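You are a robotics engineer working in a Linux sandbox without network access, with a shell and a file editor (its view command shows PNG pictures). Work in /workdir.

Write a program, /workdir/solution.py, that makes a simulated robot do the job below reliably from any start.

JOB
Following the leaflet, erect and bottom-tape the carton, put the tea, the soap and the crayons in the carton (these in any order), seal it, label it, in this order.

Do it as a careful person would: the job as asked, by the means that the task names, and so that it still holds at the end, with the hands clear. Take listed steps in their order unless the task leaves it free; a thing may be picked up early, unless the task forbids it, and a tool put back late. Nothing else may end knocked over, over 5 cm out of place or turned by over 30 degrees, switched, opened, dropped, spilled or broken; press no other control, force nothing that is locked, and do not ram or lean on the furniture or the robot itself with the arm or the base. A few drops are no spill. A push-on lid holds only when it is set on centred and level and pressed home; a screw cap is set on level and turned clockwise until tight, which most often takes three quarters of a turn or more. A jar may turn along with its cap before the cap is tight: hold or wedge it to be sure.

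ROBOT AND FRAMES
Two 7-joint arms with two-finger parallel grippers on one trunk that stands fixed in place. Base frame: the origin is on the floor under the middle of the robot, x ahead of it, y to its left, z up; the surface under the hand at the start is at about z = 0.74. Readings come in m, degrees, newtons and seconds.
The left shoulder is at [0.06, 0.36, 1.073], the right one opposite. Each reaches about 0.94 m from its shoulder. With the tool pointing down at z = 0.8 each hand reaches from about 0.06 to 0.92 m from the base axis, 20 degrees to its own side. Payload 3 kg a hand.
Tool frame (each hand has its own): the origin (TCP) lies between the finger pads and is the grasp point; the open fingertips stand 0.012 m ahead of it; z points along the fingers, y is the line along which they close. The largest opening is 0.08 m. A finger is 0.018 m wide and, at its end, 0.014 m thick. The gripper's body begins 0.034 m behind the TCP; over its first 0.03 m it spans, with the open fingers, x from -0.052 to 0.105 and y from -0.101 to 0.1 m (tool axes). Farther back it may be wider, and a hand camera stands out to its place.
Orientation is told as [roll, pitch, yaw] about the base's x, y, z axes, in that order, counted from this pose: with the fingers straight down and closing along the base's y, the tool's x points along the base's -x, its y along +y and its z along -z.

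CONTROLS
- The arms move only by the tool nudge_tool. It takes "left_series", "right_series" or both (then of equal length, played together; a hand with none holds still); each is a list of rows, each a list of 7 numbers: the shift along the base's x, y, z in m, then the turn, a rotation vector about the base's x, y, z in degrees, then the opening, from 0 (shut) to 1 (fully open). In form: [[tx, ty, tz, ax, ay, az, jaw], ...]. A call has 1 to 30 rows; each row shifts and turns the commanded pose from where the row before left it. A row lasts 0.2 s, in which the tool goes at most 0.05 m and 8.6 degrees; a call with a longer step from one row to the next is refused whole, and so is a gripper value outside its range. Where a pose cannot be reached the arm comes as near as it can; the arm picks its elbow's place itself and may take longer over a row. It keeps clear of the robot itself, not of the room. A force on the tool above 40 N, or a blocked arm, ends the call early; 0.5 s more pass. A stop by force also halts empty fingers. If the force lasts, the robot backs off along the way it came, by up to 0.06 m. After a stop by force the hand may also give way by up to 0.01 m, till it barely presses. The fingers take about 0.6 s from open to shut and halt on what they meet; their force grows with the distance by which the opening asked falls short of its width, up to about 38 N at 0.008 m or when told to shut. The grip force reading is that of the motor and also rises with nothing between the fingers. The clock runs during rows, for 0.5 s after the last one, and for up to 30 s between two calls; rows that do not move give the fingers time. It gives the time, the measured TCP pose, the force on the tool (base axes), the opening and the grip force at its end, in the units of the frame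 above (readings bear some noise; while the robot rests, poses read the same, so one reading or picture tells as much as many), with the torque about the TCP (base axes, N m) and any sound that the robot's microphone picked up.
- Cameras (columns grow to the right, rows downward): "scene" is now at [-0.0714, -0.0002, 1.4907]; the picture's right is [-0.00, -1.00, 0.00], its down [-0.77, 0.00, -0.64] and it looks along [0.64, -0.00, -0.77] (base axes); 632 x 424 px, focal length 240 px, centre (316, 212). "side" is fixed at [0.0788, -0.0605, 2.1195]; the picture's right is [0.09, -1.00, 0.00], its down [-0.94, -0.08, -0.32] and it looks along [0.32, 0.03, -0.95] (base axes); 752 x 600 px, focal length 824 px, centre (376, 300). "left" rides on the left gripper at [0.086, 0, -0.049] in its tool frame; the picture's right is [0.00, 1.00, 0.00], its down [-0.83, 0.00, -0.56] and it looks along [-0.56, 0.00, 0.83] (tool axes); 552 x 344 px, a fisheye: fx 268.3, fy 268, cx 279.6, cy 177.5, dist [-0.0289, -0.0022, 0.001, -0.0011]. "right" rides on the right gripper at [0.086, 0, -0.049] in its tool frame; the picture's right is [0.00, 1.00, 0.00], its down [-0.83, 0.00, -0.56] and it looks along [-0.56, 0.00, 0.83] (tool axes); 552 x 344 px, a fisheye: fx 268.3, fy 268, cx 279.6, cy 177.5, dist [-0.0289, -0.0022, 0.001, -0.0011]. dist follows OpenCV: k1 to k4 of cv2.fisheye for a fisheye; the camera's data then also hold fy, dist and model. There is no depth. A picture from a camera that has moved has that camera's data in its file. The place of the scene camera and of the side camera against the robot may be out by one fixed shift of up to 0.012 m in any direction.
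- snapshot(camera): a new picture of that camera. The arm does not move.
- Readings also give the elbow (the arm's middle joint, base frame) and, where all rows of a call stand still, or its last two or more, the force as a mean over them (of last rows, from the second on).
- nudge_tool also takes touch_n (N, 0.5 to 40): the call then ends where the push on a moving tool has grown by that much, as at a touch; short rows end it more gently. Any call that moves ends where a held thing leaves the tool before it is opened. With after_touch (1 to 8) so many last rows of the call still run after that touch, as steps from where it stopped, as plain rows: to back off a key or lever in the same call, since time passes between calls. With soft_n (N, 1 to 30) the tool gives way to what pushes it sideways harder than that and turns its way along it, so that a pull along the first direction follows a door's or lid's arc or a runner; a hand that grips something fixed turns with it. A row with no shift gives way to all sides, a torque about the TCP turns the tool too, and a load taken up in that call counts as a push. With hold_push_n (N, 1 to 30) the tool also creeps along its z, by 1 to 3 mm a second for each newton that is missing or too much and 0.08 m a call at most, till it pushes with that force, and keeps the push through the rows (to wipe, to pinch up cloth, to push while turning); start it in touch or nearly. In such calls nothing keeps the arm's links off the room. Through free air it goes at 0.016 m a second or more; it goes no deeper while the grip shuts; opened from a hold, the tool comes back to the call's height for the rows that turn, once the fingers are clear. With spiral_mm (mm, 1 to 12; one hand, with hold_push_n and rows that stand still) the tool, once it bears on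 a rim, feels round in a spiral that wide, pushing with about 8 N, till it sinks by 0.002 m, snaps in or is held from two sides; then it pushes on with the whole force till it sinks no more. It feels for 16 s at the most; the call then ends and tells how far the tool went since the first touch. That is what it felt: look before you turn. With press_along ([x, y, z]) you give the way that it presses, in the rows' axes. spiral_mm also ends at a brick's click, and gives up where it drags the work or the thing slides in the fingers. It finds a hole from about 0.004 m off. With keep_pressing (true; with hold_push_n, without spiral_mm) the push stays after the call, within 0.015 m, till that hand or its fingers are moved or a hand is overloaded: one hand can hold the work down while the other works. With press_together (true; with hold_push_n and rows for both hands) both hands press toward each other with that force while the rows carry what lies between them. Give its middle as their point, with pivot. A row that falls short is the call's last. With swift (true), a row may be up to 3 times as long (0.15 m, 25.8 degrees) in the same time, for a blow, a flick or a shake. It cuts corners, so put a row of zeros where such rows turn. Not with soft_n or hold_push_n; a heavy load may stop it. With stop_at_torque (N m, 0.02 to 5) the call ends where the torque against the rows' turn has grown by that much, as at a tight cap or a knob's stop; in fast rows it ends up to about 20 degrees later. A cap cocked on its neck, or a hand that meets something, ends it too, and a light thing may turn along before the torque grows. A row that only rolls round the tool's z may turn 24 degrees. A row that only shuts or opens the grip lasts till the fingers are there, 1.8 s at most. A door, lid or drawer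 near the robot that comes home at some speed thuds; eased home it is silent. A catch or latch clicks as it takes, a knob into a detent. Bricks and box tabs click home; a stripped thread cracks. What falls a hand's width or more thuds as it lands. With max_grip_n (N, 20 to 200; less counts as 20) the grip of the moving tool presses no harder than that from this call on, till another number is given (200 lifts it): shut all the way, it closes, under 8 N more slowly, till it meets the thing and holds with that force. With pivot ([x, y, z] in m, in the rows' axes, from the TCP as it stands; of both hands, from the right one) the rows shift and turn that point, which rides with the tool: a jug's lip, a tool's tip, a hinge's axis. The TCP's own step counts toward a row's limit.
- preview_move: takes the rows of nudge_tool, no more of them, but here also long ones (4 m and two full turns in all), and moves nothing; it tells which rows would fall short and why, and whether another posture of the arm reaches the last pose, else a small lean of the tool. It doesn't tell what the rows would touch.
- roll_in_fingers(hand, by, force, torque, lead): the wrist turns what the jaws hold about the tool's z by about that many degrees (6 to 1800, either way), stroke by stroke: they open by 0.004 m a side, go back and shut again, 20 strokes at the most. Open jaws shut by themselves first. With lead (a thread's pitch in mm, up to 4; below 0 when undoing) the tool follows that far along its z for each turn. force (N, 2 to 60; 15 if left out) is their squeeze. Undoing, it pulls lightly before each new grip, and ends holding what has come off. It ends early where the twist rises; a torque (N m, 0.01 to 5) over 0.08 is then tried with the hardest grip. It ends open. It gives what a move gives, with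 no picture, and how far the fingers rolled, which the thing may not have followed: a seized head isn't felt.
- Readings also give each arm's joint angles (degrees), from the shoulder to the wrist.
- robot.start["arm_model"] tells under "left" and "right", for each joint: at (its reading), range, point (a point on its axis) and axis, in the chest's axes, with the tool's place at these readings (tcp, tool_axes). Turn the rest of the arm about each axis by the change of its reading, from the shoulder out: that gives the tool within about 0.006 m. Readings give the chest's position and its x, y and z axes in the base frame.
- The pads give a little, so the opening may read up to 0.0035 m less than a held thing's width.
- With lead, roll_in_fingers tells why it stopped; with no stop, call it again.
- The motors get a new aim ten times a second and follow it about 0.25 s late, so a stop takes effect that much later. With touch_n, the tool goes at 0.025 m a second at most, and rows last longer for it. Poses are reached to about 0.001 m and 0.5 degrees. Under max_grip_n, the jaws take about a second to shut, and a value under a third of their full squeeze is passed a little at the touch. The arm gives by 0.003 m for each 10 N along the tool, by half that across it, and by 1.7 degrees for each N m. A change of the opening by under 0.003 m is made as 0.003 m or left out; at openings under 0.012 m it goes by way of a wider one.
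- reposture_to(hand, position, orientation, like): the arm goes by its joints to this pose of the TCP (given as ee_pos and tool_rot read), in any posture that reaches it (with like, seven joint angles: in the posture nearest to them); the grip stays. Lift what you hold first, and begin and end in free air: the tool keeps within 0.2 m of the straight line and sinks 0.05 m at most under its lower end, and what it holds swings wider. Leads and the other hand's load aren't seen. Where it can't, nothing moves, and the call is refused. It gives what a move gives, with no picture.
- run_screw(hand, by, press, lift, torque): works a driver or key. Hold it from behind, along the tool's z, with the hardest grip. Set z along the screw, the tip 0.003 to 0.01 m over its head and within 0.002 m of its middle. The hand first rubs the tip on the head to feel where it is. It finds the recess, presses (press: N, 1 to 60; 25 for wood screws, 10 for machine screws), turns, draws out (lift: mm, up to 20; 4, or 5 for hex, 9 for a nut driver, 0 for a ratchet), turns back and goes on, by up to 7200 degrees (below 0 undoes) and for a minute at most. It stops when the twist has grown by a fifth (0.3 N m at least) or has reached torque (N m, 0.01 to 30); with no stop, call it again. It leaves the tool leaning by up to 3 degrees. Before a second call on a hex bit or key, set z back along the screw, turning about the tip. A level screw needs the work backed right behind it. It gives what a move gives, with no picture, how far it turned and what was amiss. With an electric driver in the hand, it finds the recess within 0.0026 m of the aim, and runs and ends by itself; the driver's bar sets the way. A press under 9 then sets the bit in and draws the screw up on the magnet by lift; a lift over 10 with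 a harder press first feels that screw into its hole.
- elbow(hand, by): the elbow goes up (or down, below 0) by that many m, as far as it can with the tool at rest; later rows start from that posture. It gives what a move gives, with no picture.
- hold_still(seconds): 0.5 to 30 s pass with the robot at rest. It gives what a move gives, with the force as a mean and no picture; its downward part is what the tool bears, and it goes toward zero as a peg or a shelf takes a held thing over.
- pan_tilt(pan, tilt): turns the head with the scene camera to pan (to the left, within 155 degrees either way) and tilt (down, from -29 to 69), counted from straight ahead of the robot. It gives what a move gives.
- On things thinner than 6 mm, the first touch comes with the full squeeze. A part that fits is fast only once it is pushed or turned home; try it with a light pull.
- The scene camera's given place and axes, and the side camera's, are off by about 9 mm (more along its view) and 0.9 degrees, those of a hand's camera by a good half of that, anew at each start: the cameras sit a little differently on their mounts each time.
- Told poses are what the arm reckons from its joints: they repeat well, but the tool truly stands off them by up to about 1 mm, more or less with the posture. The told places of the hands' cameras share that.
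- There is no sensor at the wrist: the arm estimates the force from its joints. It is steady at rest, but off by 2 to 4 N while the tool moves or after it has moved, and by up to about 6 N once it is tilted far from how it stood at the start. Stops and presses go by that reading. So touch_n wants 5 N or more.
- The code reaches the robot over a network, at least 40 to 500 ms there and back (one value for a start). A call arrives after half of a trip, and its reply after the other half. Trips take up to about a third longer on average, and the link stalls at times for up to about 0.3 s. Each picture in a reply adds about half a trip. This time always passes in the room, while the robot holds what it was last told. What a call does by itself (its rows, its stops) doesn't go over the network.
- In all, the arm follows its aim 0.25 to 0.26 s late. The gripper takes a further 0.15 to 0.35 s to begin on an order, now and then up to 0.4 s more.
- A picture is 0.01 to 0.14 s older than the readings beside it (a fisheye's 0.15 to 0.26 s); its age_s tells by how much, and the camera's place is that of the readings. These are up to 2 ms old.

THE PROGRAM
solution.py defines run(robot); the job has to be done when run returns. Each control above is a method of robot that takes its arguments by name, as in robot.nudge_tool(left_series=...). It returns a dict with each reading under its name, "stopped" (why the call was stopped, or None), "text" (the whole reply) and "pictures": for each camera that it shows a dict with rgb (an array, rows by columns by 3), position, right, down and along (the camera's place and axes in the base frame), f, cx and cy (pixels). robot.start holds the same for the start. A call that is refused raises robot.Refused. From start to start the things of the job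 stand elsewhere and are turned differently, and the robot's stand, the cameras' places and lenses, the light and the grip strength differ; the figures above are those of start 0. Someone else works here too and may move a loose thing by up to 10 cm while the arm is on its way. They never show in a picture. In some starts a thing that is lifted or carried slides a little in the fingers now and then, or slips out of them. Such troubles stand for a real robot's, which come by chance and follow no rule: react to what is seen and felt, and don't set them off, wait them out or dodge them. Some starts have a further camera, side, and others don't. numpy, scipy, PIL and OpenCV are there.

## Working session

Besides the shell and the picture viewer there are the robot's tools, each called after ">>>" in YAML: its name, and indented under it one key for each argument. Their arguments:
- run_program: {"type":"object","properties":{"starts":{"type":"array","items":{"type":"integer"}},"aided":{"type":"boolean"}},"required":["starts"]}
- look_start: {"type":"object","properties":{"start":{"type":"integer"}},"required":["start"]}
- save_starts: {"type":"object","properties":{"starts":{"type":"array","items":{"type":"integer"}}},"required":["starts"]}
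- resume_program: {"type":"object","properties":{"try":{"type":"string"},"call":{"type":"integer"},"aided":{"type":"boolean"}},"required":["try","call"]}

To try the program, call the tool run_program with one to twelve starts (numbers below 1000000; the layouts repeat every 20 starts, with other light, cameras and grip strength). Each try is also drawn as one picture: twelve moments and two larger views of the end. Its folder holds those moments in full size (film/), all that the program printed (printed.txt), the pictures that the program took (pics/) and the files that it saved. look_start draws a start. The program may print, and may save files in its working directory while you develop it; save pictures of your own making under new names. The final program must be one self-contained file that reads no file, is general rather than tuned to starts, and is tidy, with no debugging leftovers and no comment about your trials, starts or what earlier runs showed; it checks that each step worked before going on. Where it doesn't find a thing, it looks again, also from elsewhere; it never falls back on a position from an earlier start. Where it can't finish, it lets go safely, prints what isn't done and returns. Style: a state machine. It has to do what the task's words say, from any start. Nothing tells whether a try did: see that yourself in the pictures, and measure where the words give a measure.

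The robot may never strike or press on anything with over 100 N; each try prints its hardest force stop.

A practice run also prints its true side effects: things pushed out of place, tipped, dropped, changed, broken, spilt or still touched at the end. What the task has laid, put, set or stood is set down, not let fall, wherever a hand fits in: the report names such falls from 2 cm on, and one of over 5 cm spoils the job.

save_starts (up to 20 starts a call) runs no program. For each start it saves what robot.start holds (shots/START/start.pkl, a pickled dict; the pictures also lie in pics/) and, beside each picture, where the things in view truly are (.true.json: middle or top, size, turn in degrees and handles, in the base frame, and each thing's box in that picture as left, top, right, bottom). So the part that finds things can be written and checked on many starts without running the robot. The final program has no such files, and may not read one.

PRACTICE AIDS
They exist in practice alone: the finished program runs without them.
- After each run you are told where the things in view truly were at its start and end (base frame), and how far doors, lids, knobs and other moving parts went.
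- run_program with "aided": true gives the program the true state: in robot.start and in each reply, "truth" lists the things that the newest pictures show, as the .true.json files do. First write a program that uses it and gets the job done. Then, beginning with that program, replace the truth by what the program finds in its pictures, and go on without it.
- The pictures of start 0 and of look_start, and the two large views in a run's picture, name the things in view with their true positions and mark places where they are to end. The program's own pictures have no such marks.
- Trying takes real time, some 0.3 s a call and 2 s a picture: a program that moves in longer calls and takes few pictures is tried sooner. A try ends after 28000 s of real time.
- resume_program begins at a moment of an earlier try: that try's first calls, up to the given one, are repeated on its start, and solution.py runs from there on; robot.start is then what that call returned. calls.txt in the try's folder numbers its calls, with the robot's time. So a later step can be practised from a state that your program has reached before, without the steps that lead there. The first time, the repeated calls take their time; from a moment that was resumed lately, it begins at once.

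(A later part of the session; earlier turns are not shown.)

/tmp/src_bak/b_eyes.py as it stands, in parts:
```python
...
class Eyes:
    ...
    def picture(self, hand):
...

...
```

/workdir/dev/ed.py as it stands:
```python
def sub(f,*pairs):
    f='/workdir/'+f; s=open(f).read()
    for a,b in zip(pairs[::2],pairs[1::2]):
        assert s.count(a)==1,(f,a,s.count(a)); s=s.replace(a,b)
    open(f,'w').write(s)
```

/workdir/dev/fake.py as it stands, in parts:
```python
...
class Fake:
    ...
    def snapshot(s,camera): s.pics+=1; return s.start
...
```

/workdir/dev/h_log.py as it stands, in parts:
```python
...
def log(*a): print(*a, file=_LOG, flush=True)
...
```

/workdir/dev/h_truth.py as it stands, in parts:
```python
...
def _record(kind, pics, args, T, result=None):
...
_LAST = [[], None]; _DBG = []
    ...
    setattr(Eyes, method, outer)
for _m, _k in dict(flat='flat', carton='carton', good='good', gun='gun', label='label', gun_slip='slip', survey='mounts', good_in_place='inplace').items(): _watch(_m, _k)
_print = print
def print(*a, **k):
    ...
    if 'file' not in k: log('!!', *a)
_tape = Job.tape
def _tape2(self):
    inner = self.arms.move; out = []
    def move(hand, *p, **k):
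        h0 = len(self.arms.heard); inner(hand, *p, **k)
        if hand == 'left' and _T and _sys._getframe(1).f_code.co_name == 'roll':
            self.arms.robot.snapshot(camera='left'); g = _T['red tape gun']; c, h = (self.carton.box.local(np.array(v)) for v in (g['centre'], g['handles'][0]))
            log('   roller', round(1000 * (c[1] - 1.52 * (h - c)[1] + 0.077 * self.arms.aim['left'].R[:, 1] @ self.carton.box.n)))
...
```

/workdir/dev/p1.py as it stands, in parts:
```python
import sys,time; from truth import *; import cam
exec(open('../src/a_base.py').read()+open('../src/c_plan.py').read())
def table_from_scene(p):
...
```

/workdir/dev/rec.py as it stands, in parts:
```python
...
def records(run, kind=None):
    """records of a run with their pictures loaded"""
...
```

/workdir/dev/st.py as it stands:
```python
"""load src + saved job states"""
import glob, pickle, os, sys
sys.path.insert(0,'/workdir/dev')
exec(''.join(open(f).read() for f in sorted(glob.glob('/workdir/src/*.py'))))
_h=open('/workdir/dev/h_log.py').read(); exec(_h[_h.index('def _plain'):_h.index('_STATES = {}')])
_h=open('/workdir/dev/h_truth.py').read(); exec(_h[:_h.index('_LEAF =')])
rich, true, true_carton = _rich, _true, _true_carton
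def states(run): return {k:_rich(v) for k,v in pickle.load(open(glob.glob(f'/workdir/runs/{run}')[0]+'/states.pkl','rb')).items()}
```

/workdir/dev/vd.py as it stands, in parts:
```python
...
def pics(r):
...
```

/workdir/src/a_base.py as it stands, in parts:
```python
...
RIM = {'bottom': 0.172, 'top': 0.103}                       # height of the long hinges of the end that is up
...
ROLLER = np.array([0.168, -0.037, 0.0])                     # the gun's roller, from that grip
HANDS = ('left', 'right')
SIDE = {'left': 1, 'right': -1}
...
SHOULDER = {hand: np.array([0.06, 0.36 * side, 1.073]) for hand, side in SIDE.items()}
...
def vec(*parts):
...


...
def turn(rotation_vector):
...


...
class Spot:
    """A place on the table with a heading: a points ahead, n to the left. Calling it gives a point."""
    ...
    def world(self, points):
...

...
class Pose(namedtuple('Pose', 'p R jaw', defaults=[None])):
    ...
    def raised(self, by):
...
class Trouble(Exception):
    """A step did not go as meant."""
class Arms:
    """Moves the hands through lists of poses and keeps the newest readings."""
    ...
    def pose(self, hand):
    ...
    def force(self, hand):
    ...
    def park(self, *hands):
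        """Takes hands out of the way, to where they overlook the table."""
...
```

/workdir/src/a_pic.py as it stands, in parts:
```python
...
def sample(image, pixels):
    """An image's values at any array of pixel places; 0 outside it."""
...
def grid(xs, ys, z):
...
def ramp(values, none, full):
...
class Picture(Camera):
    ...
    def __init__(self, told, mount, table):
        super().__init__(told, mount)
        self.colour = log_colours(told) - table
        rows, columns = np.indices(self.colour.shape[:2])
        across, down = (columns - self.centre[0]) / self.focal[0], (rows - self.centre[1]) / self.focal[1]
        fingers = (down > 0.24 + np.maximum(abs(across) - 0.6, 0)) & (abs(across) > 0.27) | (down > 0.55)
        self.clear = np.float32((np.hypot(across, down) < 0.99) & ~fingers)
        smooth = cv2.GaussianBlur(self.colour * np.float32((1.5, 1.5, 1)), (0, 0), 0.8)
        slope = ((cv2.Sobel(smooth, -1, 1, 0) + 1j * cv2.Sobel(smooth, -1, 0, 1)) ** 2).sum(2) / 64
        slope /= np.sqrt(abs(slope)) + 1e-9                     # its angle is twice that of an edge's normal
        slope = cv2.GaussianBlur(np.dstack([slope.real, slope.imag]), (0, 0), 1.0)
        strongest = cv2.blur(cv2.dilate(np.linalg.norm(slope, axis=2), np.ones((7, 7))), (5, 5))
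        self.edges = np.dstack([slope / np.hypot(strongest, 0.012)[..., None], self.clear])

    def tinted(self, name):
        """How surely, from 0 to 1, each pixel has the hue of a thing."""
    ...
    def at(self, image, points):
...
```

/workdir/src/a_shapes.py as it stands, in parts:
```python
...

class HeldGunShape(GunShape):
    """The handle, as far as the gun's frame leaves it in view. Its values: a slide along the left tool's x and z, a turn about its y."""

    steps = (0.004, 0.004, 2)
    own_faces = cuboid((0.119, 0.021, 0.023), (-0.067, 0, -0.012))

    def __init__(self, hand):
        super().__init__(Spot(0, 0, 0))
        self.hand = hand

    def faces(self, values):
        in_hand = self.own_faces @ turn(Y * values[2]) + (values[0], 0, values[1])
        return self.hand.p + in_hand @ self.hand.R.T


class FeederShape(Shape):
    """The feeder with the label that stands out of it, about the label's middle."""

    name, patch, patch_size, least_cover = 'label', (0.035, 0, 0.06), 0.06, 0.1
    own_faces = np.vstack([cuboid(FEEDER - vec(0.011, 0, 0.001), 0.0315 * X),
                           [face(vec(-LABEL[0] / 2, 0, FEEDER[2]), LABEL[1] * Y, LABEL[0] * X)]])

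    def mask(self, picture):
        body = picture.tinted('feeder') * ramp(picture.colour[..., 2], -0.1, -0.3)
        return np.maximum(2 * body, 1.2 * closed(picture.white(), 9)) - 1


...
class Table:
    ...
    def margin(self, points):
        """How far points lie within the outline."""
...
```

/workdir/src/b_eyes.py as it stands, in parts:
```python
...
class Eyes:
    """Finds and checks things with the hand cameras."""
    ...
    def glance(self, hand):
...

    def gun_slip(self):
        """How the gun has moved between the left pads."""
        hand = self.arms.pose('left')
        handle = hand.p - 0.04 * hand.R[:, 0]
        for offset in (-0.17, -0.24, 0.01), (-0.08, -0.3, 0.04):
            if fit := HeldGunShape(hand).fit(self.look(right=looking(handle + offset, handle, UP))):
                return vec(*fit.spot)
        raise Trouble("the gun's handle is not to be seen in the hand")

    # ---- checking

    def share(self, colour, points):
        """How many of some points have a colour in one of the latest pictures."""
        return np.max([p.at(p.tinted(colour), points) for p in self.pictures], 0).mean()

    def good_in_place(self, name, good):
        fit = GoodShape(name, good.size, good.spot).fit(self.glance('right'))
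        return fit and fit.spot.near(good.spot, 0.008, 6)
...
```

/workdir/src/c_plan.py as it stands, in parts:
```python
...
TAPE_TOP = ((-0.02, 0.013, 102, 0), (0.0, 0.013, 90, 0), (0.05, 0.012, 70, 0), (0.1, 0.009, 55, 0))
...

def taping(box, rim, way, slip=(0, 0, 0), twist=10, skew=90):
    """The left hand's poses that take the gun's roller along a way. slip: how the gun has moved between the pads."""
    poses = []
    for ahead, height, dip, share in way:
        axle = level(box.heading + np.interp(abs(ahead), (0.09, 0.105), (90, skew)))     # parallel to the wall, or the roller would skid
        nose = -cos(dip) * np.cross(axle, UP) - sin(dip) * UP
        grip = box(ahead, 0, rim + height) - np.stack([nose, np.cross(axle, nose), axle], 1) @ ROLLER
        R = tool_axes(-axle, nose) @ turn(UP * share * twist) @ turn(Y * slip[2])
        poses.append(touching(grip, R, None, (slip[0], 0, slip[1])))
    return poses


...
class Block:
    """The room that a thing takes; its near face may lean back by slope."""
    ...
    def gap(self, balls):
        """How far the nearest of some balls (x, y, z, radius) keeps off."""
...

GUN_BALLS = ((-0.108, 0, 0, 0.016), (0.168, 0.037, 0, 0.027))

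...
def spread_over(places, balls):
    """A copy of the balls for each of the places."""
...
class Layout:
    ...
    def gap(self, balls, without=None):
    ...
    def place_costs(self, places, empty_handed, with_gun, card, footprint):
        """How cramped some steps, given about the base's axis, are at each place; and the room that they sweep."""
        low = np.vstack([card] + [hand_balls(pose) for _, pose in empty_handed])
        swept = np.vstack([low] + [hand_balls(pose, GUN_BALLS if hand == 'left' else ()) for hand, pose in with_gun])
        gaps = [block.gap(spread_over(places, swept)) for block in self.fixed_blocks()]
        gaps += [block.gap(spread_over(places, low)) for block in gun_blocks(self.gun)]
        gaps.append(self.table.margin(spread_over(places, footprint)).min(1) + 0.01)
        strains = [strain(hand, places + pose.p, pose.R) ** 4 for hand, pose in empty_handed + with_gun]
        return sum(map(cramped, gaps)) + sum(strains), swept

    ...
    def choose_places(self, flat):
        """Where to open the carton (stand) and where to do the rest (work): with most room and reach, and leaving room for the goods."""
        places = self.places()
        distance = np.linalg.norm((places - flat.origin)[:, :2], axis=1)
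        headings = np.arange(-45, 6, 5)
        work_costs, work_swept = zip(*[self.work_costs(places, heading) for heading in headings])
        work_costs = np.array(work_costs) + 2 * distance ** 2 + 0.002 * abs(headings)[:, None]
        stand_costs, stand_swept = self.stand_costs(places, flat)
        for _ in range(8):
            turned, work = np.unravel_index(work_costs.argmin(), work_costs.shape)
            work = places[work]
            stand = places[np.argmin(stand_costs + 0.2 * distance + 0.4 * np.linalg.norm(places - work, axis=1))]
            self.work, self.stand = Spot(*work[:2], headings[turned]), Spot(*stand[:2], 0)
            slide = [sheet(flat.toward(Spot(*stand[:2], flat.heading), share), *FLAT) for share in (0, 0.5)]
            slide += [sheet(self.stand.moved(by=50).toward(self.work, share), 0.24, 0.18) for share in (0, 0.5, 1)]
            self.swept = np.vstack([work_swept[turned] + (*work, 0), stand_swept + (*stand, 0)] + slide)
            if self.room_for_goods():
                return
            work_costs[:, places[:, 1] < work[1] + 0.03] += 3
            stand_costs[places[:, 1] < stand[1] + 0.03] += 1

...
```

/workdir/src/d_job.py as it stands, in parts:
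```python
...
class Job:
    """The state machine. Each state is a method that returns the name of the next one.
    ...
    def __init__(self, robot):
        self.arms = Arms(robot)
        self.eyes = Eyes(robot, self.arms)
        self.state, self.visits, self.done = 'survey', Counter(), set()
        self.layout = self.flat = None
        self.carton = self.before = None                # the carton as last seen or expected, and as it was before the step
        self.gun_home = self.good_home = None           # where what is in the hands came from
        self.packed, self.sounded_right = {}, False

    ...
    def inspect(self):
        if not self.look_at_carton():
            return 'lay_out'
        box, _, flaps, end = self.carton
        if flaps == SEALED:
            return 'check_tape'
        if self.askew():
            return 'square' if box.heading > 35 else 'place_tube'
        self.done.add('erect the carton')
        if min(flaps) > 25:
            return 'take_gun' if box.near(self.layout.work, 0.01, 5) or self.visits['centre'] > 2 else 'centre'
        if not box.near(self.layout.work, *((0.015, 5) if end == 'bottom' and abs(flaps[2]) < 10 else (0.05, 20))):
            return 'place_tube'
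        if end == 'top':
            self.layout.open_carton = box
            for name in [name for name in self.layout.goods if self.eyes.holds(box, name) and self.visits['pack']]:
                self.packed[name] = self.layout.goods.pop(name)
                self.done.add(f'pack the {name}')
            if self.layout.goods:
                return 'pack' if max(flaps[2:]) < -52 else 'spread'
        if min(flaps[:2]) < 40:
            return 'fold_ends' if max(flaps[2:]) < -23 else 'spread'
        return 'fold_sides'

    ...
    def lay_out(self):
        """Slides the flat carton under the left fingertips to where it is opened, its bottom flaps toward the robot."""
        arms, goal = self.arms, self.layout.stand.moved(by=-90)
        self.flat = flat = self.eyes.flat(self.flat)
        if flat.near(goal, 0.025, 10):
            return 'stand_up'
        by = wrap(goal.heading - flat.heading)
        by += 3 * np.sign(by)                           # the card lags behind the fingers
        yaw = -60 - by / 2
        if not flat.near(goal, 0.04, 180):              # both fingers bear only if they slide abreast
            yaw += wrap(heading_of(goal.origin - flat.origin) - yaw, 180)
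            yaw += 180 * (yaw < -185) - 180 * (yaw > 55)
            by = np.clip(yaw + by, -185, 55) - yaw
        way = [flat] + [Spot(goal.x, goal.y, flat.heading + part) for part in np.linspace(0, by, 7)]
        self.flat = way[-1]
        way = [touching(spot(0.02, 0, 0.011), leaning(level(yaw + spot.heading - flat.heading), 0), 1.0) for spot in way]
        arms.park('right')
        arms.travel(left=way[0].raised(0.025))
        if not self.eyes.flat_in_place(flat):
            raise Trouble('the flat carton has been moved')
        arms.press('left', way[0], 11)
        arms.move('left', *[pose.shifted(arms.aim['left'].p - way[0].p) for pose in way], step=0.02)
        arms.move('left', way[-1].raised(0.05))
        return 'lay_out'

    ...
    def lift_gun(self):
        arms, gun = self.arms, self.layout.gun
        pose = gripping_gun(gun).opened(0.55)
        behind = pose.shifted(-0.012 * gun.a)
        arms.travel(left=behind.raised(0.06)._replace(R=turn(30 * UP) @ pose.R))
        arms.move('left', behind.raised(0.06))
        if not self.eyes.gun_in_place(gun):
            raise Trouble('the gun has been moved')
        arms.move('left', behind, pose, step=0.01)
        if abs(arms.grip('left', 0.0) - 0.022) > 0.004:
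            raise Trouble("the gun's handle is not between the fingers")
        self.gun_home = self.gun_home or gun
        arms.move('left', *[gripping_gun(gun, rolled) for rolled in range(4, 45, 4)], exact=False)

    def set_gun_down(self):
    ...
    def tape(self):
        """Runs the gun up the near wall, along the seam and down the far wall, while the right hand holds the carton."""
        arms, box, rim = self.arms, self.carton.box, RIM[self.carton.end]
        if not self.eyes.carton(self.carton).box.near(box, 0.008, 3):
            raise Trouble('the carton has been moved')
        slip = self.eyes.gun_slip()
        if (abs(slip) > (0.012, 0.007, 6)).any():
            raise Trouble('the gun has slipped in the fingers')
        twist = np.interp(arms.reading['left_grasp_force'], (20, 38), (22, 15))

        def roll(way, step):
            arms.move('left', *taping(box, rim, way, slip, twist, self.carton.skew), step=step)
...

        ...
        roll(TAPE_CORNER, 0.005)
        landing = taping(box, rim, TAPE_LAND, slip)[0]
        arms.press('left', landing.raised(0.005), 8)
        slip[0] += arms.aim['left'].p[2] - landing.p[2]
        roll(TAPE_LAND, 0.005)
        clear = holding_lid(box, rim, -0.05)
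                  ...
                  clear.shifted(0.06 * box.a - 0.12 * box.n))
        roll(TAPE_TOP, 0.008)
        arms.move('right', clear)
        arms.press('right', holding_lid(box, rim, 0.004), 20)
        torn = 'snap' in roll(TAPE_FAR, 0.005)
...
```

View /tmp/a.png

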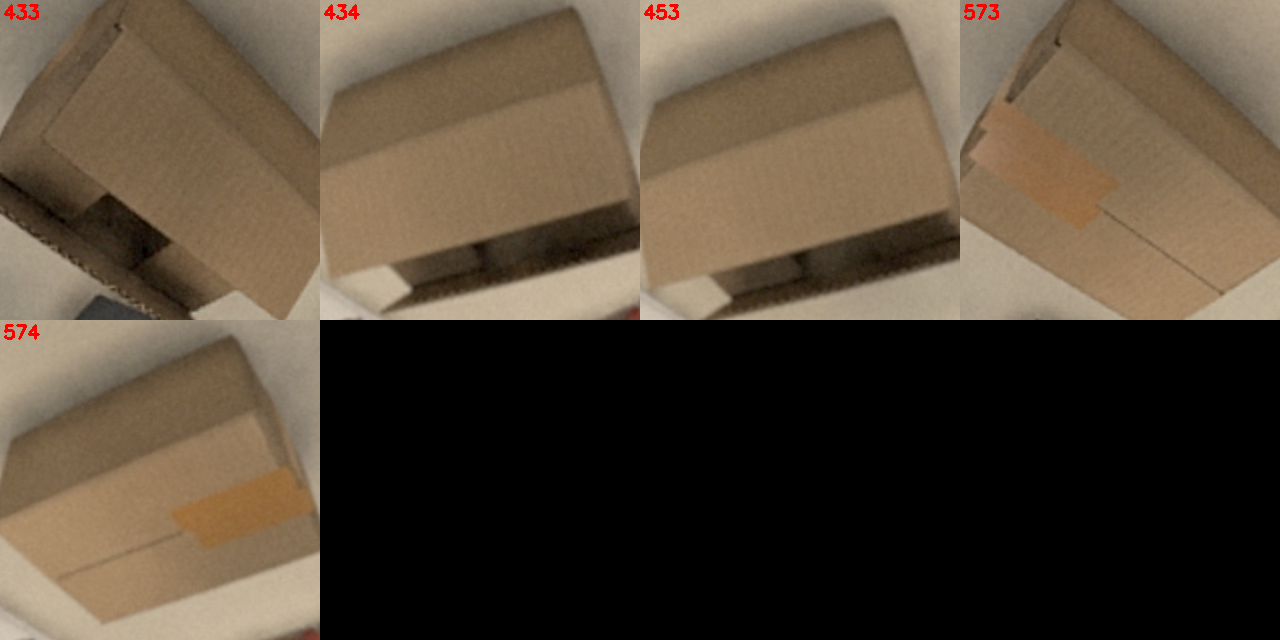

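```bash
cd /workdir/dev; cat > e32.py <<'E'
from ed import sub
sub('src/c_plan.py',"np.arange(-45, 6, 5)","np.arange(-25, 6, 5)",
"GUN_BALLS = ((-0.108, 0, 0, 0.016), (0.168, 0.037, 0, 0.027))","GUN_BALLS = ((-0.108, 0, 0, 0.016), (0.072, -0.024, 0, 0.053), (0.168, 0.037, 0, 0.027))",
"""        gaps.append(self.table.margin(""","""        gaps.append(Block(Spot(*SHOULDER['left'][:2], 0), (0.24, 0.24, 0.42)).gap(spread_over(places, swept)))
        gaps.append(self.table.margin(""")
sub('src/d_job.py',"landing.raised(0.005), 8)","landing.raised(0.005), arms.force('left')[2] + 10)",
"""        arms.move('right', clear)
        return 'return_gun'""","""        arms.park('right')
        return 'return_gun'""")
sub('dev/h_truth.py',"""self.arms.robot.snapshot(camera='left'); g =""","""_hubshot(self); g =""",
"_tape = Job.tape\n","""def _hubshot(job, what='roll'):
    job.eyes.glance('left'); _record('hub', _LAST[0], (job.arms.pose('left'), what), {'red tape gun': _T['red tape gun']})
_grip = Arms.grip
def _grip2(self, hand, jaw):
    w = _grip(self, hand, jaw); f = _sys._getframe(1)
    if f.f_code.co_name == 'lift_gun' and _T: _hubshot(f.f_locals['self'], 'grip')
    return w
Arms.grip = _grip2
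_tape = Job.tape
""")
E
python3 p3.py > /tmp/p3a; python3 e32.py; python3 p3.py > /tmp/p3b; paste <(cut -d' ' -f1-5 /tmp/p3a) <(cut -c1-110 /tmp/p3b); cd ..; ./B resume=73_63@434 stop=return_gun
```

```text
0 (0.490, -0.030) heading 0.0	0 (0.490, -0.030) heading 0.0 stand [ 0.48 -0.02] ['s'] [33] [] [8, 8, 8] (0.490, -0.030) heading 0.0 3.3s
1 (0.390, -0.060) heading 0.0	1 (0.390, -0.060) heading 0.0 stand [0.43 0.05] ['t', 's'] [31, 34] [] [8, 8, 5] (0.410, 0.070) heading 0.0 4.
2 (0.460, 0.240) heading -10.0	2 (0.460, 0.240) heading -10.0 stand [0.47 0.19] ['t', 's'] [31, 33] [] [8, 8, 7] (0.460, 0.100) heading -10.0
3 (0.490, 0.120) heading -15.0	3 (0.490, 0.120) heading -15.0 stand [0.49 0.12] ['t', 's'] [35, 27] [] [8, 8, 8] (0.470, 0.090) heading -15.0
4 (0.490, 0.210) heading -10.0	4 (0.490, 0.210) heading -10.0 stand [0.49 0.21] ['t', 's'] [30, 17] [] [8, 8, 8] (0.500, 0.060) heading -10.0
5 (0.510, 0.140) heading -10.0	5 (0.510, 0.140) heading -10.0 stand [0.51 0.14] [] [] [] [8, 6, 8] (0.510, 0.050) heading -10.0 1.9s
6 (0.440, 0.130) heading -20.0	6 (0.440, 0.130) heading -20.0 stand [0.43 0.16] ['t'] [32] [] [8, 3, 6] (0.440, 0.130) heading -20.0 4.0s
7 (0.450, -0.060) heading 0.0	7 (0.450, -0.060) heading 0.0 stand [ 0.47 -0.05] ['t', 's'] [32, 29] [] [8, 8, 8] (0.450, -0.060) heading 0.0
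8 (0.470, 0.230) heading -10.0	8 (0.470, 0.230) heading -10.0 stand [0.47 0.23] ['s', 'c'] [31, 32] [] [8, 8, 8] (0.460, 0.210) heading -10.0
9 (0.440, -0.030) heading 5.0	9 (0.440, -0.030) heading 5.0 stand [0.45 0.13] ['t', 's', 'c'] [32, 31, 25] [] [8, 8, 8] (0.430, 0.120) headi
10 (0.540, 0.050) heading 5.0	10 (0.540, 0.050) heading 5.0 stand [0.55 0.05] ['t'] [30] [] [7, 7, 8] (0.540, 0.020) heading 5.0 2.5s
11 (0.450, 0.250) heading -10.0	11 (0.460, 0.240) heading -10.0 stand [0.47 0.2 ] ['t', 's'] [32, 29] [] [8, 8, -12] (0.460, 0.160) heading -1
12 (0.530, 0.040) heading 5.0	12 (0.530, 0.040) heading 5.0 stand [0.55 0.05] ['t', 'c'] [30, 32] [] [8, -12, 8] (0.530, 0.030) heading 5.0 
13 (0.510, 0.150) heading -10.0	13 (0.510, 0.150) heading -10.0 stand [0.52 0.16] ['t', 'c'] [18, 18] [] [8, 8, 7] (0.510, 0.140) heading -10.
14 (0.450, -0.050) heading -10.0	14 (0.450, -0.050) heading -10.0 stand [0.47 0.03] ['t', 's', 'c'] [32, 14, 14] [] [8, 8, 8] (0.470, 0.040) he
15 (0.410, -0.060) heading 0.0	15 (0.410, -0.060) heading 0.0 stand [0.43 0.07] ['t', 's', 'c'] [32, 31, 26] [] [8, 8, 8] (0.420, 0.010) head
16 (0.530, 0.040) heading 5.0	16 (0.530, 0.040) heading 5.0 stand [0.53 0.05] ['t', 's', 'c'] [31, 33, 32] [] [8, 8, 8] (0.520, 0.030) headi
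17 (0.350, -0.060) heading 0.0	17 (0.350, -0.060) heading 0.0 stand [0.4  0.08] ['t', 's'] [31, 31] [] [8, 8, -4] (0.390, 0.060) heading 0.0 
18 (0.450, -0.030) heading 5.0	18 (0.450, -0.030) heading 5.0 stand [0.47 0.03] ['t', 's'] [31, 20] [] [8, 8, 8] (0.460, -0.030) heading 5.0 
19 (0.410, 0.290) heading -10.0	19 (0.430, 0.030) heading -20.0 stand [0.43 0.16] ['t', 's'] [32, 33] [] [8, 8, 4] (0.420, 0.140) heading -20.
```

>>> resume_program:
  try: "073_start63"
  call: 434
  aided: true

```text
start 63: the program ran to its end; ended at 867 s after 25 calls; force stops 0; side effects: return gun is still touched; picture: runs/077_start63/film.png
truly, at the start (base frame, m): tea middle [0.534, -0.035, 0.77], turned 101.0 degrees; carton inside top [0.445, 0.25, 0.813], turned -90.0 degrees; soap middle [0.355, -0.08, 0.757], turned -178.0 degrees; crayons middle [0.459, -0.301, 0.754], turned 99.0 degrees; return waybill middle [0.565, -0.19, 0.815], turned -90.0 degrees; label feeder middle [0.591, -0.19, 0.777], turned -90.0 degrees; carton right wall middle [0.49, 0.08, 0.744], turned to 2.0 degrees (shut 90.0, open 0.0); carton left top flap middle [0.572, 0.28, 0.748], turned to 0.0 degrees (shut 90.0, open 0.0); carton back top flap middle [0.576, 0.11, 0.751], turned to 0.0 degrees (shut 90.0, open 0.0); red tape gun middle [0.534, 0.504, 0.769], turned 10.0 degrees; carton back wall middle [0.49, 0.11, 0.751], turned to 178.0 degrees (shut 90.0, open 0.0); carton left wall middle [0.49, 0.28, 0.748], turned to 2.0 degrees (shut 90.0, open 0.0); carton front top flap middle [0.576, 0.25, 0.742], turned to 0.0 degrees (shut 90.0, open 0.0); carton right bottom flap middle [0.408, 0.08, 0.744], turned to -0.0 degrees (shut 90.0, open 0.0); carton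 back bottom flap middle [0.404, 0.11, 0.751], turned to 0.0 degrees (shut 90.0, open 0.0); carton left bottom flap middle [0.408, 0.28, 0.748], turned to 0.0 degrees (shut 90.0, open 0.0)
truly, at the end (base frame, m): carton middle [0.511, 0.191, 0.792], turned -13.0 degrees; tea middle [0.448, 0.135, 0.777], turned -103.0 degrees; carton inside top [0.494, 0.121, 0.748], turned -13.0 degrees; soap middle [0.538, 0.115, 0.764], turned 76.0 degrees; crayons middle [0.538, 0.113, 0.795], turned 77.0 degrees; return waybill middle [0.565, -0.19, 0.815], turned -90.0 degrees; red tape gun middle [0.437, 0.241, 1.141], turned -18.0 degrees; carton front top flap middle [0.505, 0.168, 0.869], turned to 42.7 degrees (shut 90.0, open 0.0); carton back top flap middle [0.489, 0.071, 0.872], turned to 36.8 degrees (shut 90.0, open 0.0); carton left top flap middle [0.433, 0.137, 0.84], turned to 88.4 degrees (shut 90.0, open 0.0); carton right top flap middle [0.562, 0.104, 0.84], turned to 88.3 degrees (shut 90.0, open 0.0); carton left wall middle [0.398, 0.143, 0.792], turned to 87.3 degrees (shut 90.0, open 0.0); carton back wall middle [0.485, 0.05, 0.792], turned to 92.7 degrees (shut 90.0, open 0.0); label feeder middle [0.591, -0.19, 0.777], turned -90.0 degrees; carton left bottom flap middle [0.433, 0.137, 0.745], turned to 89.7 degrees (shut 90.0, open 0.0); carton front bottom flap middle [0.502, 0.157, 0.742], turned to 90.0 degrees (shut 90.0, open 0.0)
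truly, parts that move: carton right wall turns from 90 (shut) to 0 (open) degrees: 2 at the start, 2 to 135 on the way, 87.3 at the end; carton left top flap turns from 90 (shut) to 0 (open) degrees: 0 at the start, -0.9 to 114.5 on the way, 88.4 at the end; carton back top flap turns from 90 (shut) to 0 (open) degrees: 0 at the start, -116.2 to 90.3 on the way, 36.8 at the end; carton back wall turns from 90 (shut) to 0 (open) degrees: 178 at the start, 45 to 178 on the way, 92.7 at the end; carton left wall turns from 90 (shut) to 0 (open) degrees: 2 at the start, 2 to 135 on the way, 87.3 at the end; carton front top flap turns from 90 (shut) to 0 (open) degrees: 0 at the start, -117.1 to 91 on the way, 42.7 at the end; carton right bottom flap turns from 90 (shut) to 0 (open) degrees: -0 at the start, -0 to 110.4 on the way, 89.7 at the end; carton back bottom flap turns from 90 (shut) to 0 (open) degrees: 0 at the start, -80.5 to 90.3 on the way, 90 at the end
tape: the carton has been moved
stopped at return_gun
```

```bash
cd /workdir; bash L 077 | cut -c1-150 | grep -v 'snapshots\|withdraw'; sed -n '420,424p;433,436p' runs/073_start63/calls.txt | cut -c1-100
```

```text
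/workdir/runs/077_start63
== take_gun @434
   see gun  532 508 10  err -1.6 1.3 0.2 (0.86, 0.69, 9331, True)
439 lift_gun+4 t834 L F2,1,0 w79.8 
440 lift_gun+4 repos t838 L F0,0,1 w79.8 R F0,1,-1 w79.8 
441 lift_gun+4 t840 L F-1,1,0 w43.7 
442 lift_gun+5 t841 L F-1,1,0 w43.7 
   share gun_in_place red 1.0
445 lift_gun+8 t845 L F-3,2,-2 w43.7 
446 lift_gun+9 t846 L F-1,2,-1 w22.1 
449 lift_gun+12 t850 L F1,2,-3 w21.8 
450 take_gun+4 t854 L F4,4,-1 w21.8 
451 take_gun+5 elbow t856 L F3,2,0 w21.8 R F-1,1,-1 w79.8 left hand out of reach, approached as far as the arm can: row 1 
452 take_gun+5 repos t858 L F3,3,0 w21.8 R F-2,1,-1 w79.8 
453 take_gun+6 repos t860 L F4,2,0 w21.8 R F-1,1,0 w79.8 
== tape @453
   see carton  497 121 -13 92 88 88 44 36  err 0.1 0.6 -0.2 -0.5 -0.4 -0.3 1.3 -0.3 (0.93, 0.59, 23815, True)
!! tape: the carton has been moved
== recover @455
== return_gun @459
!! stopped at return_gun
real 41 cpu 3
420 802.7 s nudge_tool
421 803.7 s nudge_tool
422 805.3 s nudge_tool
423 806.1 s nudge_tool
424 807.9 s nudge_tool
433 821.7 s snapshot
434 825.5 s reposture_to
435 826.6 s nudge_tool
436 827.7 s hold_still
```

```bash
cd /workdir; ./B resume=73_63@434 state=inspect stop=return_gun
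```

```text
(no output)
```

>>> resume_program:
  try: "073_start63"
  call: 434
  aided: true

```text
start 63: the program ran to its end; ended at 993 s after 109 calls; force stops 1, the hardest at 40 N; side effects: return gun is still touched; picture: runs/078_start63/film.png
truly, at the start (base frame, m): tea middle [0.534, -0.035, 0.77], turned 101.0 degrees; carton inside top [0.445, 0.25, 0.813], turned -90.0 degrees; soap middle [0.355, -0.08, 0.757], turned -178.0 degrees; crayons middle [0.459, -0.301, 0.754], turned 99.0 degrees; return waybill middle [0.565, -0.19, 0.815], turned -90.0 degrees; label feeder middle [0.591, -0.19, 0.777], turned -90.0 degrees; carton right wall middle [0.49, 0.08, 0.744], turned to 2.0 degrees (shut 90.0, open 0.0); carton left top flap middle [0.572, 0.28, 0.748], turned to 0.0 degrees (shut 90.0, open 0.0); carton back top flap middle [0.576, 0.11, 0.751], turned to 0.0 degrees (shut 90.0, open 0.0); red tape gun middle [0.534, 0.504, 0.769], turned 10.0 degrees; carton back wall middle [0.49, 0.11, 0.751], turned to 178.0 degrees (shut 90.0, open 0.0); carton left wall middle [0.49, 0.28, 0.748], turned to 2.0 degrees (shut 90.0, open 0.0); carton front top flap middle [0.576, 0.25, 0.742], turned to 0.0 degrees (shut 90.0, open 0.0); carton right bottom flap middle [0.408, 0.08, 0.744], turned to -0.0 degrees (shut 90.0, open 0.0); carton back bottom flap middle [0.404, 0.11, 0.751], turned to 0.0 degrees (shut 90.0, open 0.0); carton left bottom flap middle [0.408, 0.28, 0.748], turned to 0.0 degrees (shut 90.0, open 0.0)
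truly, at the end (base frame, m): carton middle [0.578, -0.005, 0.792], turned -75.0 degrees; tea middle [0.502, 0.022, 0.777], turned -165.0 degrees; crayons middle [0.526, -0.067, 0.795], turned 16.0 degrees; return waybill middle [0.565, -0.19, 0.815], turned -90.0 degrees; red tape gun middle [0.655, 0.093, 0.962], turned 168.0 degrees; carton front top flap middle [0.556, -0.012, 0.87], turned to 39.9 degrees (shut 90.0, open 0.0); carton left top flap middle [0.493, 0.037, 0.84], turned to 88.4 degrees (shut 90.0, open 0.0); leaflet middle [0.869, 0.18, 0.873], turned -90.0 degrees; carton right top flap middle [0.526, -0.092, 0.84], turned to 88.1 degrees (shut 90.0, open 0.0); carton left wall middle [0.482, 0.07, 0.792], turned to 87.2 degrees (shut 90.0, open 0.0); carton back top flap middle [0.458, -0.045, 0.874], turned to 28.8 degrees (shut 90.0, open 0.0); carton front bottom flap middle [0.543, -0.015, 0.742], turned to 90.0 degrees (shut 90.0, open 0.0); carton left bottom flap middle [0.493, 0.037, 0.745], turned to 89.7 degrees (shut 90.0, open 0.0); carton right wall middle [0.537, -0.126, 0.792], turned to 87.2 degrees (shut 90.0, open 0.0); carton right bottom flap middle [0.526, -0.092, 0.745], turned to 89.7 degrees (shut 90.0, open 0.0); carton back wall middle [0.441, -0.05, 0.792], turned to 92.8 degrees (shut 90.0, open 0.0)
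truly, parts that move: carton right wall turns from 90 (shut) to 0 (open) degrees: 2 at the start, 2 to 87.2 on the way, 87.2 at the end; carton left top flap turns from 90 (shut) to 0 (open) degrees: 0 at the start, 0 to 89.7 on the way, 88.4 at the end; carton back top flap turns from 90 (shut) to 0 (open) degrees: 0 at the start, 0 to 90 on the way, 28.8 at the end; carton back wall turns from 90 (shut) to 0 (open) degrees: 178 at the start, 92.7 to 178 on the way, 92.8 at the end; carton left wall turns from 90 (shut) to 0 (open) degrees: 2 at the start, 2 to 87.3 on the way, 87.2 at the end; carton front top flap turns from 90 (shut) to 0 (open) degrees: 0 at the start, 0 to 78.6 on the way, 39.9 at the end; carton right bottom flap turns from 90 (shut) to 0 (open) degrees: -0 at the start, -0 to 89.7 on the way, 89.7 at the end; carton back bottom flap turns from 90 (shut) to 0 (open) degrees: 0 at the start, 0 to 0 on the way, 0 at the end
take_gun: stopped in row 9 (left hand): the held thing left the tool; the commanded pose is now the measured one
tape: stopped in row 3 (left hand): the force on the tool passed its limit at 40 N (the readings are from after the stop); the commanded pose is now the measured one
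stopped at return_gun
```

```bash
cd /workdir; bash T 078; grep 'see slip' runs/078*/log.txt
```

```text
63@488 -2.0,0.2,0.9 6,-1[-2] -4,-1rr[-8] -3,-1[-12] p-1 p3 p8 -10,0r[-16] 2,0 3,0S[6] 5,1 9,3[4] 22,18[6] 27,24[7] 3,-1 STOP
   see slip  -2.0 0.2 0.9  err -2.2 0.6 -0.3 (0.66, 0.66, 5386, True)
```

```bash
cd /workdir/dev; cat > v12.py <<'E'
from vd import *
import sys
out=[]
for r in records(sys.argv[1],'hub'):
    p=pics(r)[0]; hand,what=rich(r['args']); g=r['T']['red tape gun']
    c,h=((np.array(v)-hand.p)@hand.R for v in (g['centre'],g['handles'][0])); print(what,c*1000,h*1000,{k:v for k,v in g.items() if k not in('centre','handles','name','box','call')} if not out else '')
    out.append(cv2.resize(np.uint8(255*(p.rgb/255)**0.7),None,fx=0.7,fy=0.7))
out=out[:8]; out+=[out[0]*0]*(8-len(out))
cv2.imwrite('/tmp/a.png',np.vstack([np.hstack(out[:4]),np.hstack(out[4:])])[...,::-1])
E
python3 v12.py 078_start63
```

```text
grip [ 28.03 -17.77   0.08] [-66.42  -1.4   -0.11] {'size': [0.307, 0.125, 0.058], 'yaw': 10.0, 'tilt': 0, 'foot_top_z': [0.74, 0.798]}
grip [ 28.19 -17.9    0.35] [-65.54  -1.2    0.19] 
roll [ 27.47 -16.17   0.88] [-66.28   0.67  -0.96] 
roll [ 27.47 -20.33   1.64] [-62.62   9.95  -4.35] 
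roll [ 30.33 -16.98   1.74] [-62.61   2.37  -5.57] 
roll [ 28.13 -25.3    2.41] [-56.68  17.4   -7.62] 
roll [ 34.48 -16.44  -1.94] [-59.35   0.73  -0.51] 
roll [ 34.09 -17.1   -1.38] [-58.97  -0.16  -0.95] 
roll [ 34.45 -17.74  -2.2 ] [-59.32   0.35  -0.85] 
roll [ 33.67 -17.92  -2.25] [-60.16   0.72  -0.22] 
```

View /tmp/a.png

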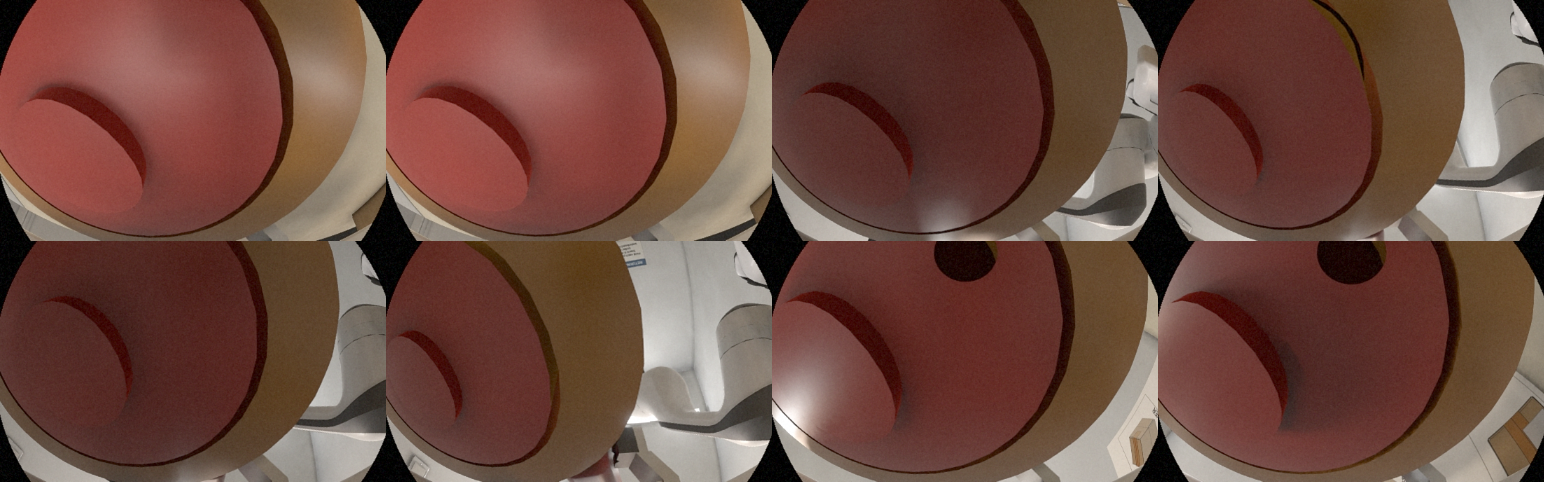

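```bash
cd /workdir/dev; cat > e33.py <<'E'
from ed import sub
import re
s=open('/workdir/src/a_shapes.py').read(); a=s.index('class HeldGunShape'); b=s.index('class FeederShape')
s=s[:a]+'''def fit_hub(picture, hand):
    """The middle of the held gun's red hub, which fills the hand's picture, in the tool's axes; None if it is not there."""
    pixels = np.argwhere(picture.lit[::5, ::5])[:, ::-1] * 5
    eye, rays = (picture.eye - hand.p) @ hand.R, picture.rays(pixels) @ hand.R
    red = sample(ramp(picture.colour @ np.float32((1, -1.5, 0)), 0.05, 0.15), pixels)

    def misses(hub):
        normal = vec(HUB[2] - hub[2], 0, HUB[0])        # the gun pivots about the grip
        on_hub = eye - hub + rays * ((hub - eye) @ normal / np.maximum(rays @ normal, 1e-6))[:, None]
        return ramp(np.linalg.norm(on_hub, axis=1) - HUB_RADIUS, 0.001, -0.001) - red

    fit = least_squares(misses, HUB, x_scale=0.001)
    return fit.x if abs(fit.fun).sum() < 0.2 * red.sum() else None


'''+s[b:]; open('/workdir/src/a_shapes.py','w').write(s)
s=open('/workdir/src/b_eyes.py').read(); a=s.index('    def gun_slip'); b=s.index('    # ---- checking')
s=s[:a]+'''    def hub(self):
        hub = fit_hub(*self.glance('left'), self.arms.pose('left'))
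        if hub is None:
            raise Trouble("the gun's hub is not to be seen in the hand")
        return hub

    def gun_slip(self, gripped_hub):
        """How far the gun has slid along its handle since it was gripped, and by what angle it has pivoted."""
        moved = self.hub() - gripped_hub
        pivot = moved[2] / HUB[0]
        return vec(moved[0] + pivot * HUB[2], np.degrees(pivot))

'''+s[b:]; open('/workdir/src/b_eyes.py','w').write(s)
sub('src/a_base.py',"HANDS = (","HUB, HUB_RADIUS = np.array([0.072, -0.024, -0.026]), 0.036  # the hub of its roll, in the gripping tool's axes\nHANDS = (")
sub('src/a_pic.py',"        self.clear = np.float32((np.hypot(across, down) < 0.99) & ~fingers)","        self.lit = np.hypot(across, down) < 0.99\n        self.clear = np.float32(self.lit & ~fingers)")
E
python3 e33.py; cat > v13.py <<'E'
from vd import *
import sys
np.set_printoptions(precision=1)
out=[]; E=[]; last=None
for r in records(sys.argv[1],'hub'):
    p=pics(r)[0]; hand,what=rich(r['args']); g=r['T']['red tape gun']
    c,h=((np.array(v)-hand.p)@hand.R for v in (g['centre'],g['handles'][0])); t=time.time(); hub=fit_hub(p,hand); t=time.time()-t
    roller=c+1.52*(c-h); pitch=np.degrees(np.arctan2(*(c-h)[[2,0]]))
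    if hub is None: print(r['run'],what,'NONE'); continue
    if what=='grip': ref=hub; r0=roller; c0=c
    m=hub-ref; pv=m[2]/HUB[0]; e=1000*(pv*0.168-roller[2]+r0[2]); ex=1000*(m[0]+pv*HUB[2]-c[0]+c0[0])
    if len(sys.argv)>2: print(what,hub*1000,'slip %.1f %.1f'%((m[0]+pv*HUB[2])*1000,np.degrees(pv)),'true %.1f %.1f'%((c-c0)[0]*1000,pitch),'roller err %.1f'%e,'%.2fs'%t)
    elif what=='grip': print('\n'+r['run'][9:],hub*1000,end=' ')
    else: print('%.0f%s'%(e,'t' if abs(m[1])>0.003 else ''),end=' ')
    out.append(cv2.resize(np.uint8(255*ramp(p.colour @ np.float32((1, -1.5, 0)), 0.05, 0.15)*p.lit),None,fx=0.4,fy=0.4))
out=out[:8]; out+=[out[0]*0]*(8-len(out))
cv2.imwrite('/tmp/a.png',np.vstack([np.hstack(out[:4]),np.hstack(out[4:])]))
E
python3 v13.py 078_start63 v
```

```text
grip [ 65.1 -23.9 -26.5] slip 0.0 0.0 true 0.0 0.1 roller err 0.0 0.04s
grip [ 64.9 -23.7 -25.8] slip 0.0 0.0 true 0.0 0.1 roller err 0.0 0.01s
roll [ 68.3 -29.  -32.8] slip 5.9 -5.6 true -0.7 1.1 roller err -19.5 0.05s
078_start63 roll NONE
078_start63 roll NONE
078_start63 roll NONE
roll [ 72.9 -28.3 -31.4] slip 10.0 -4.5 true 6.3 -0.9 roller err -8.4 0.05s
roll [ 72.6 -26.1 -27.5] slip 8.2 -1.4 true 5.9 -0.3 roller err -1.3 0.01s
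roll [ 72.1 -26.4 -28. ] slip 7.9 -1.7 true 6.3 -0.8 roller err -0.2 0.01s
roll [ 71.8 -27.2 -28.7] slip 7.9 -2.3 true 5.5 -1.2 roller err -0.8 0.02s
```

View /tmp/a.png

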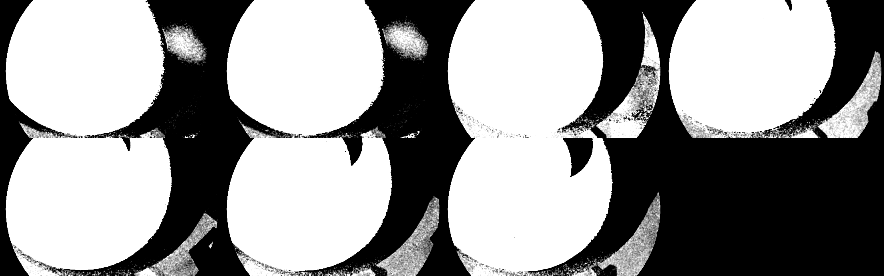

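```bash
cd /workdir/dev; python3 - <<'E'
from ed import sub
sub('src/a_shapes.py',"ramp(picture.colour @ np.float32((1, -1.5, 0)), 0.05, 0.15)","ramp(picture.colour[..., 0] - picture.colour[..., 1], 0.2, 0.3)")
sub('dev/v13.py',"ramp(p.colour @ np.float32((1, -1.5, 0)), 0.05, 0.15)","ramp(p.colour @ np.float32((1, -1, 0)), -0.1, 0.6)")
E
python3 v13.py 078_start63 v
```

```text
grip [ 64.9 -23.6 -26.4] slip 0.0 0.0 true 0.0 0.1 roller err 0.0 0.02s
grip [ 64.9 -23.5 -25.8] slip 0.0 0.0 true 0.0 0.1 roller err 0.0 0.01s
roll [ 64.6 -23.4 -23.7] slip -1.1 1.6 true -0.7 1.1 roller err 1.7 0.01s
roll [ 61.5 -32.8 -20.6] slip -5.3 4.1 true -0.7 3.8 roller err 1.9 0.03s
roll [ 68.  -25.1 -20.5] slip 1.2 4.2 true 2.1 4.5 roller err 0.0 0.02s
roll [ 61.  -42.2 -19.3] slip -6.2 5.1 true -0.1 6.7 roller err -2.0 0.03s
roll [ 70.2 -23.9 -25.7] slip 5.2 0.0 true 6.3 -0.9 roller err 4.9 0.01s
roll [ 72.2 -25.5 -26.8] slip 7.6 -0.9 true 5.9 -0.3 roller err 0.1 0.01s
roll [ 71.7 -25.9 -27.3] slip 7.4 -1.2 true 6.3 -0.8 roller err 1.3 0.01s
roll [ 71.2 -26.2 -27.5] slip 6.9 -1.4 true 5.5 -1.2 roller err 1.9 0.01s
```

View /tmp/a.png

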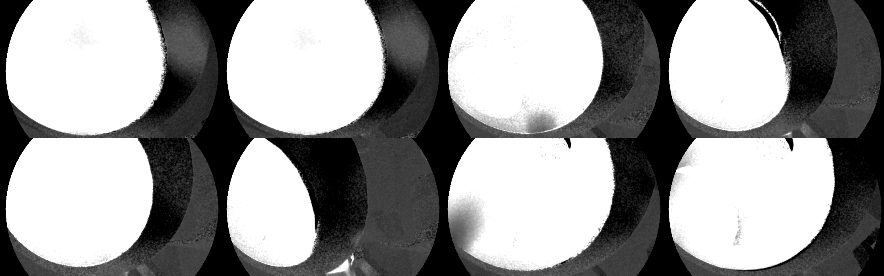

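```bash
cd /workdir/dev; cat > e34.py <<'E'
from ed import sub
sub('src/a_base.py',"0.072, -0.024, -0.026","0.067, -0.024, -0.026")
sub('src/a_shapes.py',"""    pixels = np.argwhere(picture.lit[::5, ::5])[:, ::-1] * 5
""","""    glare = picture.colour[..., 2] > np.median(picture.colour[..., 2]) + 0.8
    pixels = np.argwhere((picture.lit & ~glare)[::5, ::5])[:, ::-1] * 5
""")
sub('src/c_plan.py',"(0.072, -0.024, 0, 0.053)","(*HUB[:2], 0, 0.053)",
"slip=(0, 0, 0), twist","slip=(0, 0), twist","slip: how the gun has moved between the pads.","slip: how the gun has slid and pivoted between the pads.",
"turn(Y * slip[2])","turn(Y * slip[1])","(slip[0], 0, slip[1])","slip[0] * X")
sub('src/d_job.py',"if min(flaps) > 25:","if min(flaps) > 43:",
"        self.packed, self.sounded_right","        self.gripped_hub = None\n        self.packed, self.sounded_right",
"""        self.gun_home = self.gun_home or gun
""","""        self.gun_home = self.gun_home or gun
        self.gripped_hub = self.eyes.hub()
""",
"""        slip = self.eyes.gun_slip()
        if (abs(slip) > (0.012, 0.007, 6)).any():
            raise Trouble('the gun has slipped in the fingers')
""","""        slip = self.eyes.gun_slip(self.gripped_hub)
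        if (abs(slip) > (0.01, 4)).any():
            raise Trouble('the gun has slipped in the fingers')
        slip[1] += 1.5                                  # the twist at the near wall makes it pivot
""",
"""        landing = taping(""","""        slip = self.eyes.gun_slip(self.gripped_hub)
        landing = taping(""",
"""        slip[0] += arms.aim['left'].p[2] - landing.p[2]
""","""        felt = vec(arms.aim['left'].p[2] - landing.p[2], 0)
        slip += felt
""",
"""        roll(TAPE_TOP, 0.008)
""","""        slip = self.eyes.gun_slip(self.gripped_hub) + felt
        roll(TAPE_TOP, 0.008)
""",
"""        torn = ""","""        slip = self.eyes.gun_slip(self.gripped_hub) + felt + (0, 1)
        torn = """)
sub('dev/h_truth.py',"gun_slip='slip', ","","_print = print","""_slip = Eyes.gun_slip
def _slip2(self, *a):
    r = _slip(self, *a); log('   see slip', round(r[0] * 1000), round(r[1], 1)); return r
Eyes.gun_slip = _slip2
_print = print""")
sub('T','{s=s" "$3","$4","$5}','{s=s" ("$3","$4")"}')
E
python3 e34.py; python3 v13.py 078_start63; cat > v14.py <<'E'
from vd import *
import sys
out=[]
for run in sys.argv[1:]:
  R=[r for r in records(run,'carton') if r['result'] and r['result'][-1]=='top' and r['result'][3][2]<-50 and r['result'][3][0]<20]
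  for r in R[:4]:
    c=rich(r['result']); P=pics(r); G=c.box.world(grid(np.linspace(0.09,-0.09,135),np.linspace(0.06,-0.06,90),RIM['top']))
    out.append(np.vstack([np.hstack([np.uint8(255*(p.at(p.rgb,G)/255)**0.6) for p in P]),np.hstack([np.dstack([np.uint8(255*p.at(p.tinted(n),G)) for n in ('soap','tea','crayons')]) for p in P])]))
n=8; out+=[out[0]*0]*(-len(out)%n)
cv2.imwrite('/tmp/a.png',np.vstack([np.hstack(out[i:i+n]) for i in range(0,len(out),n)])[...,::-1])
E
python3 v14.py 073_start75 073_start79 073_start60 073_start77
```

```text
63 [ 64.9 -23.6 -26.4] 
63 [ 64.9 -23.5 -25.8] 2 3t 1 0t 2 -0 1 1 
```

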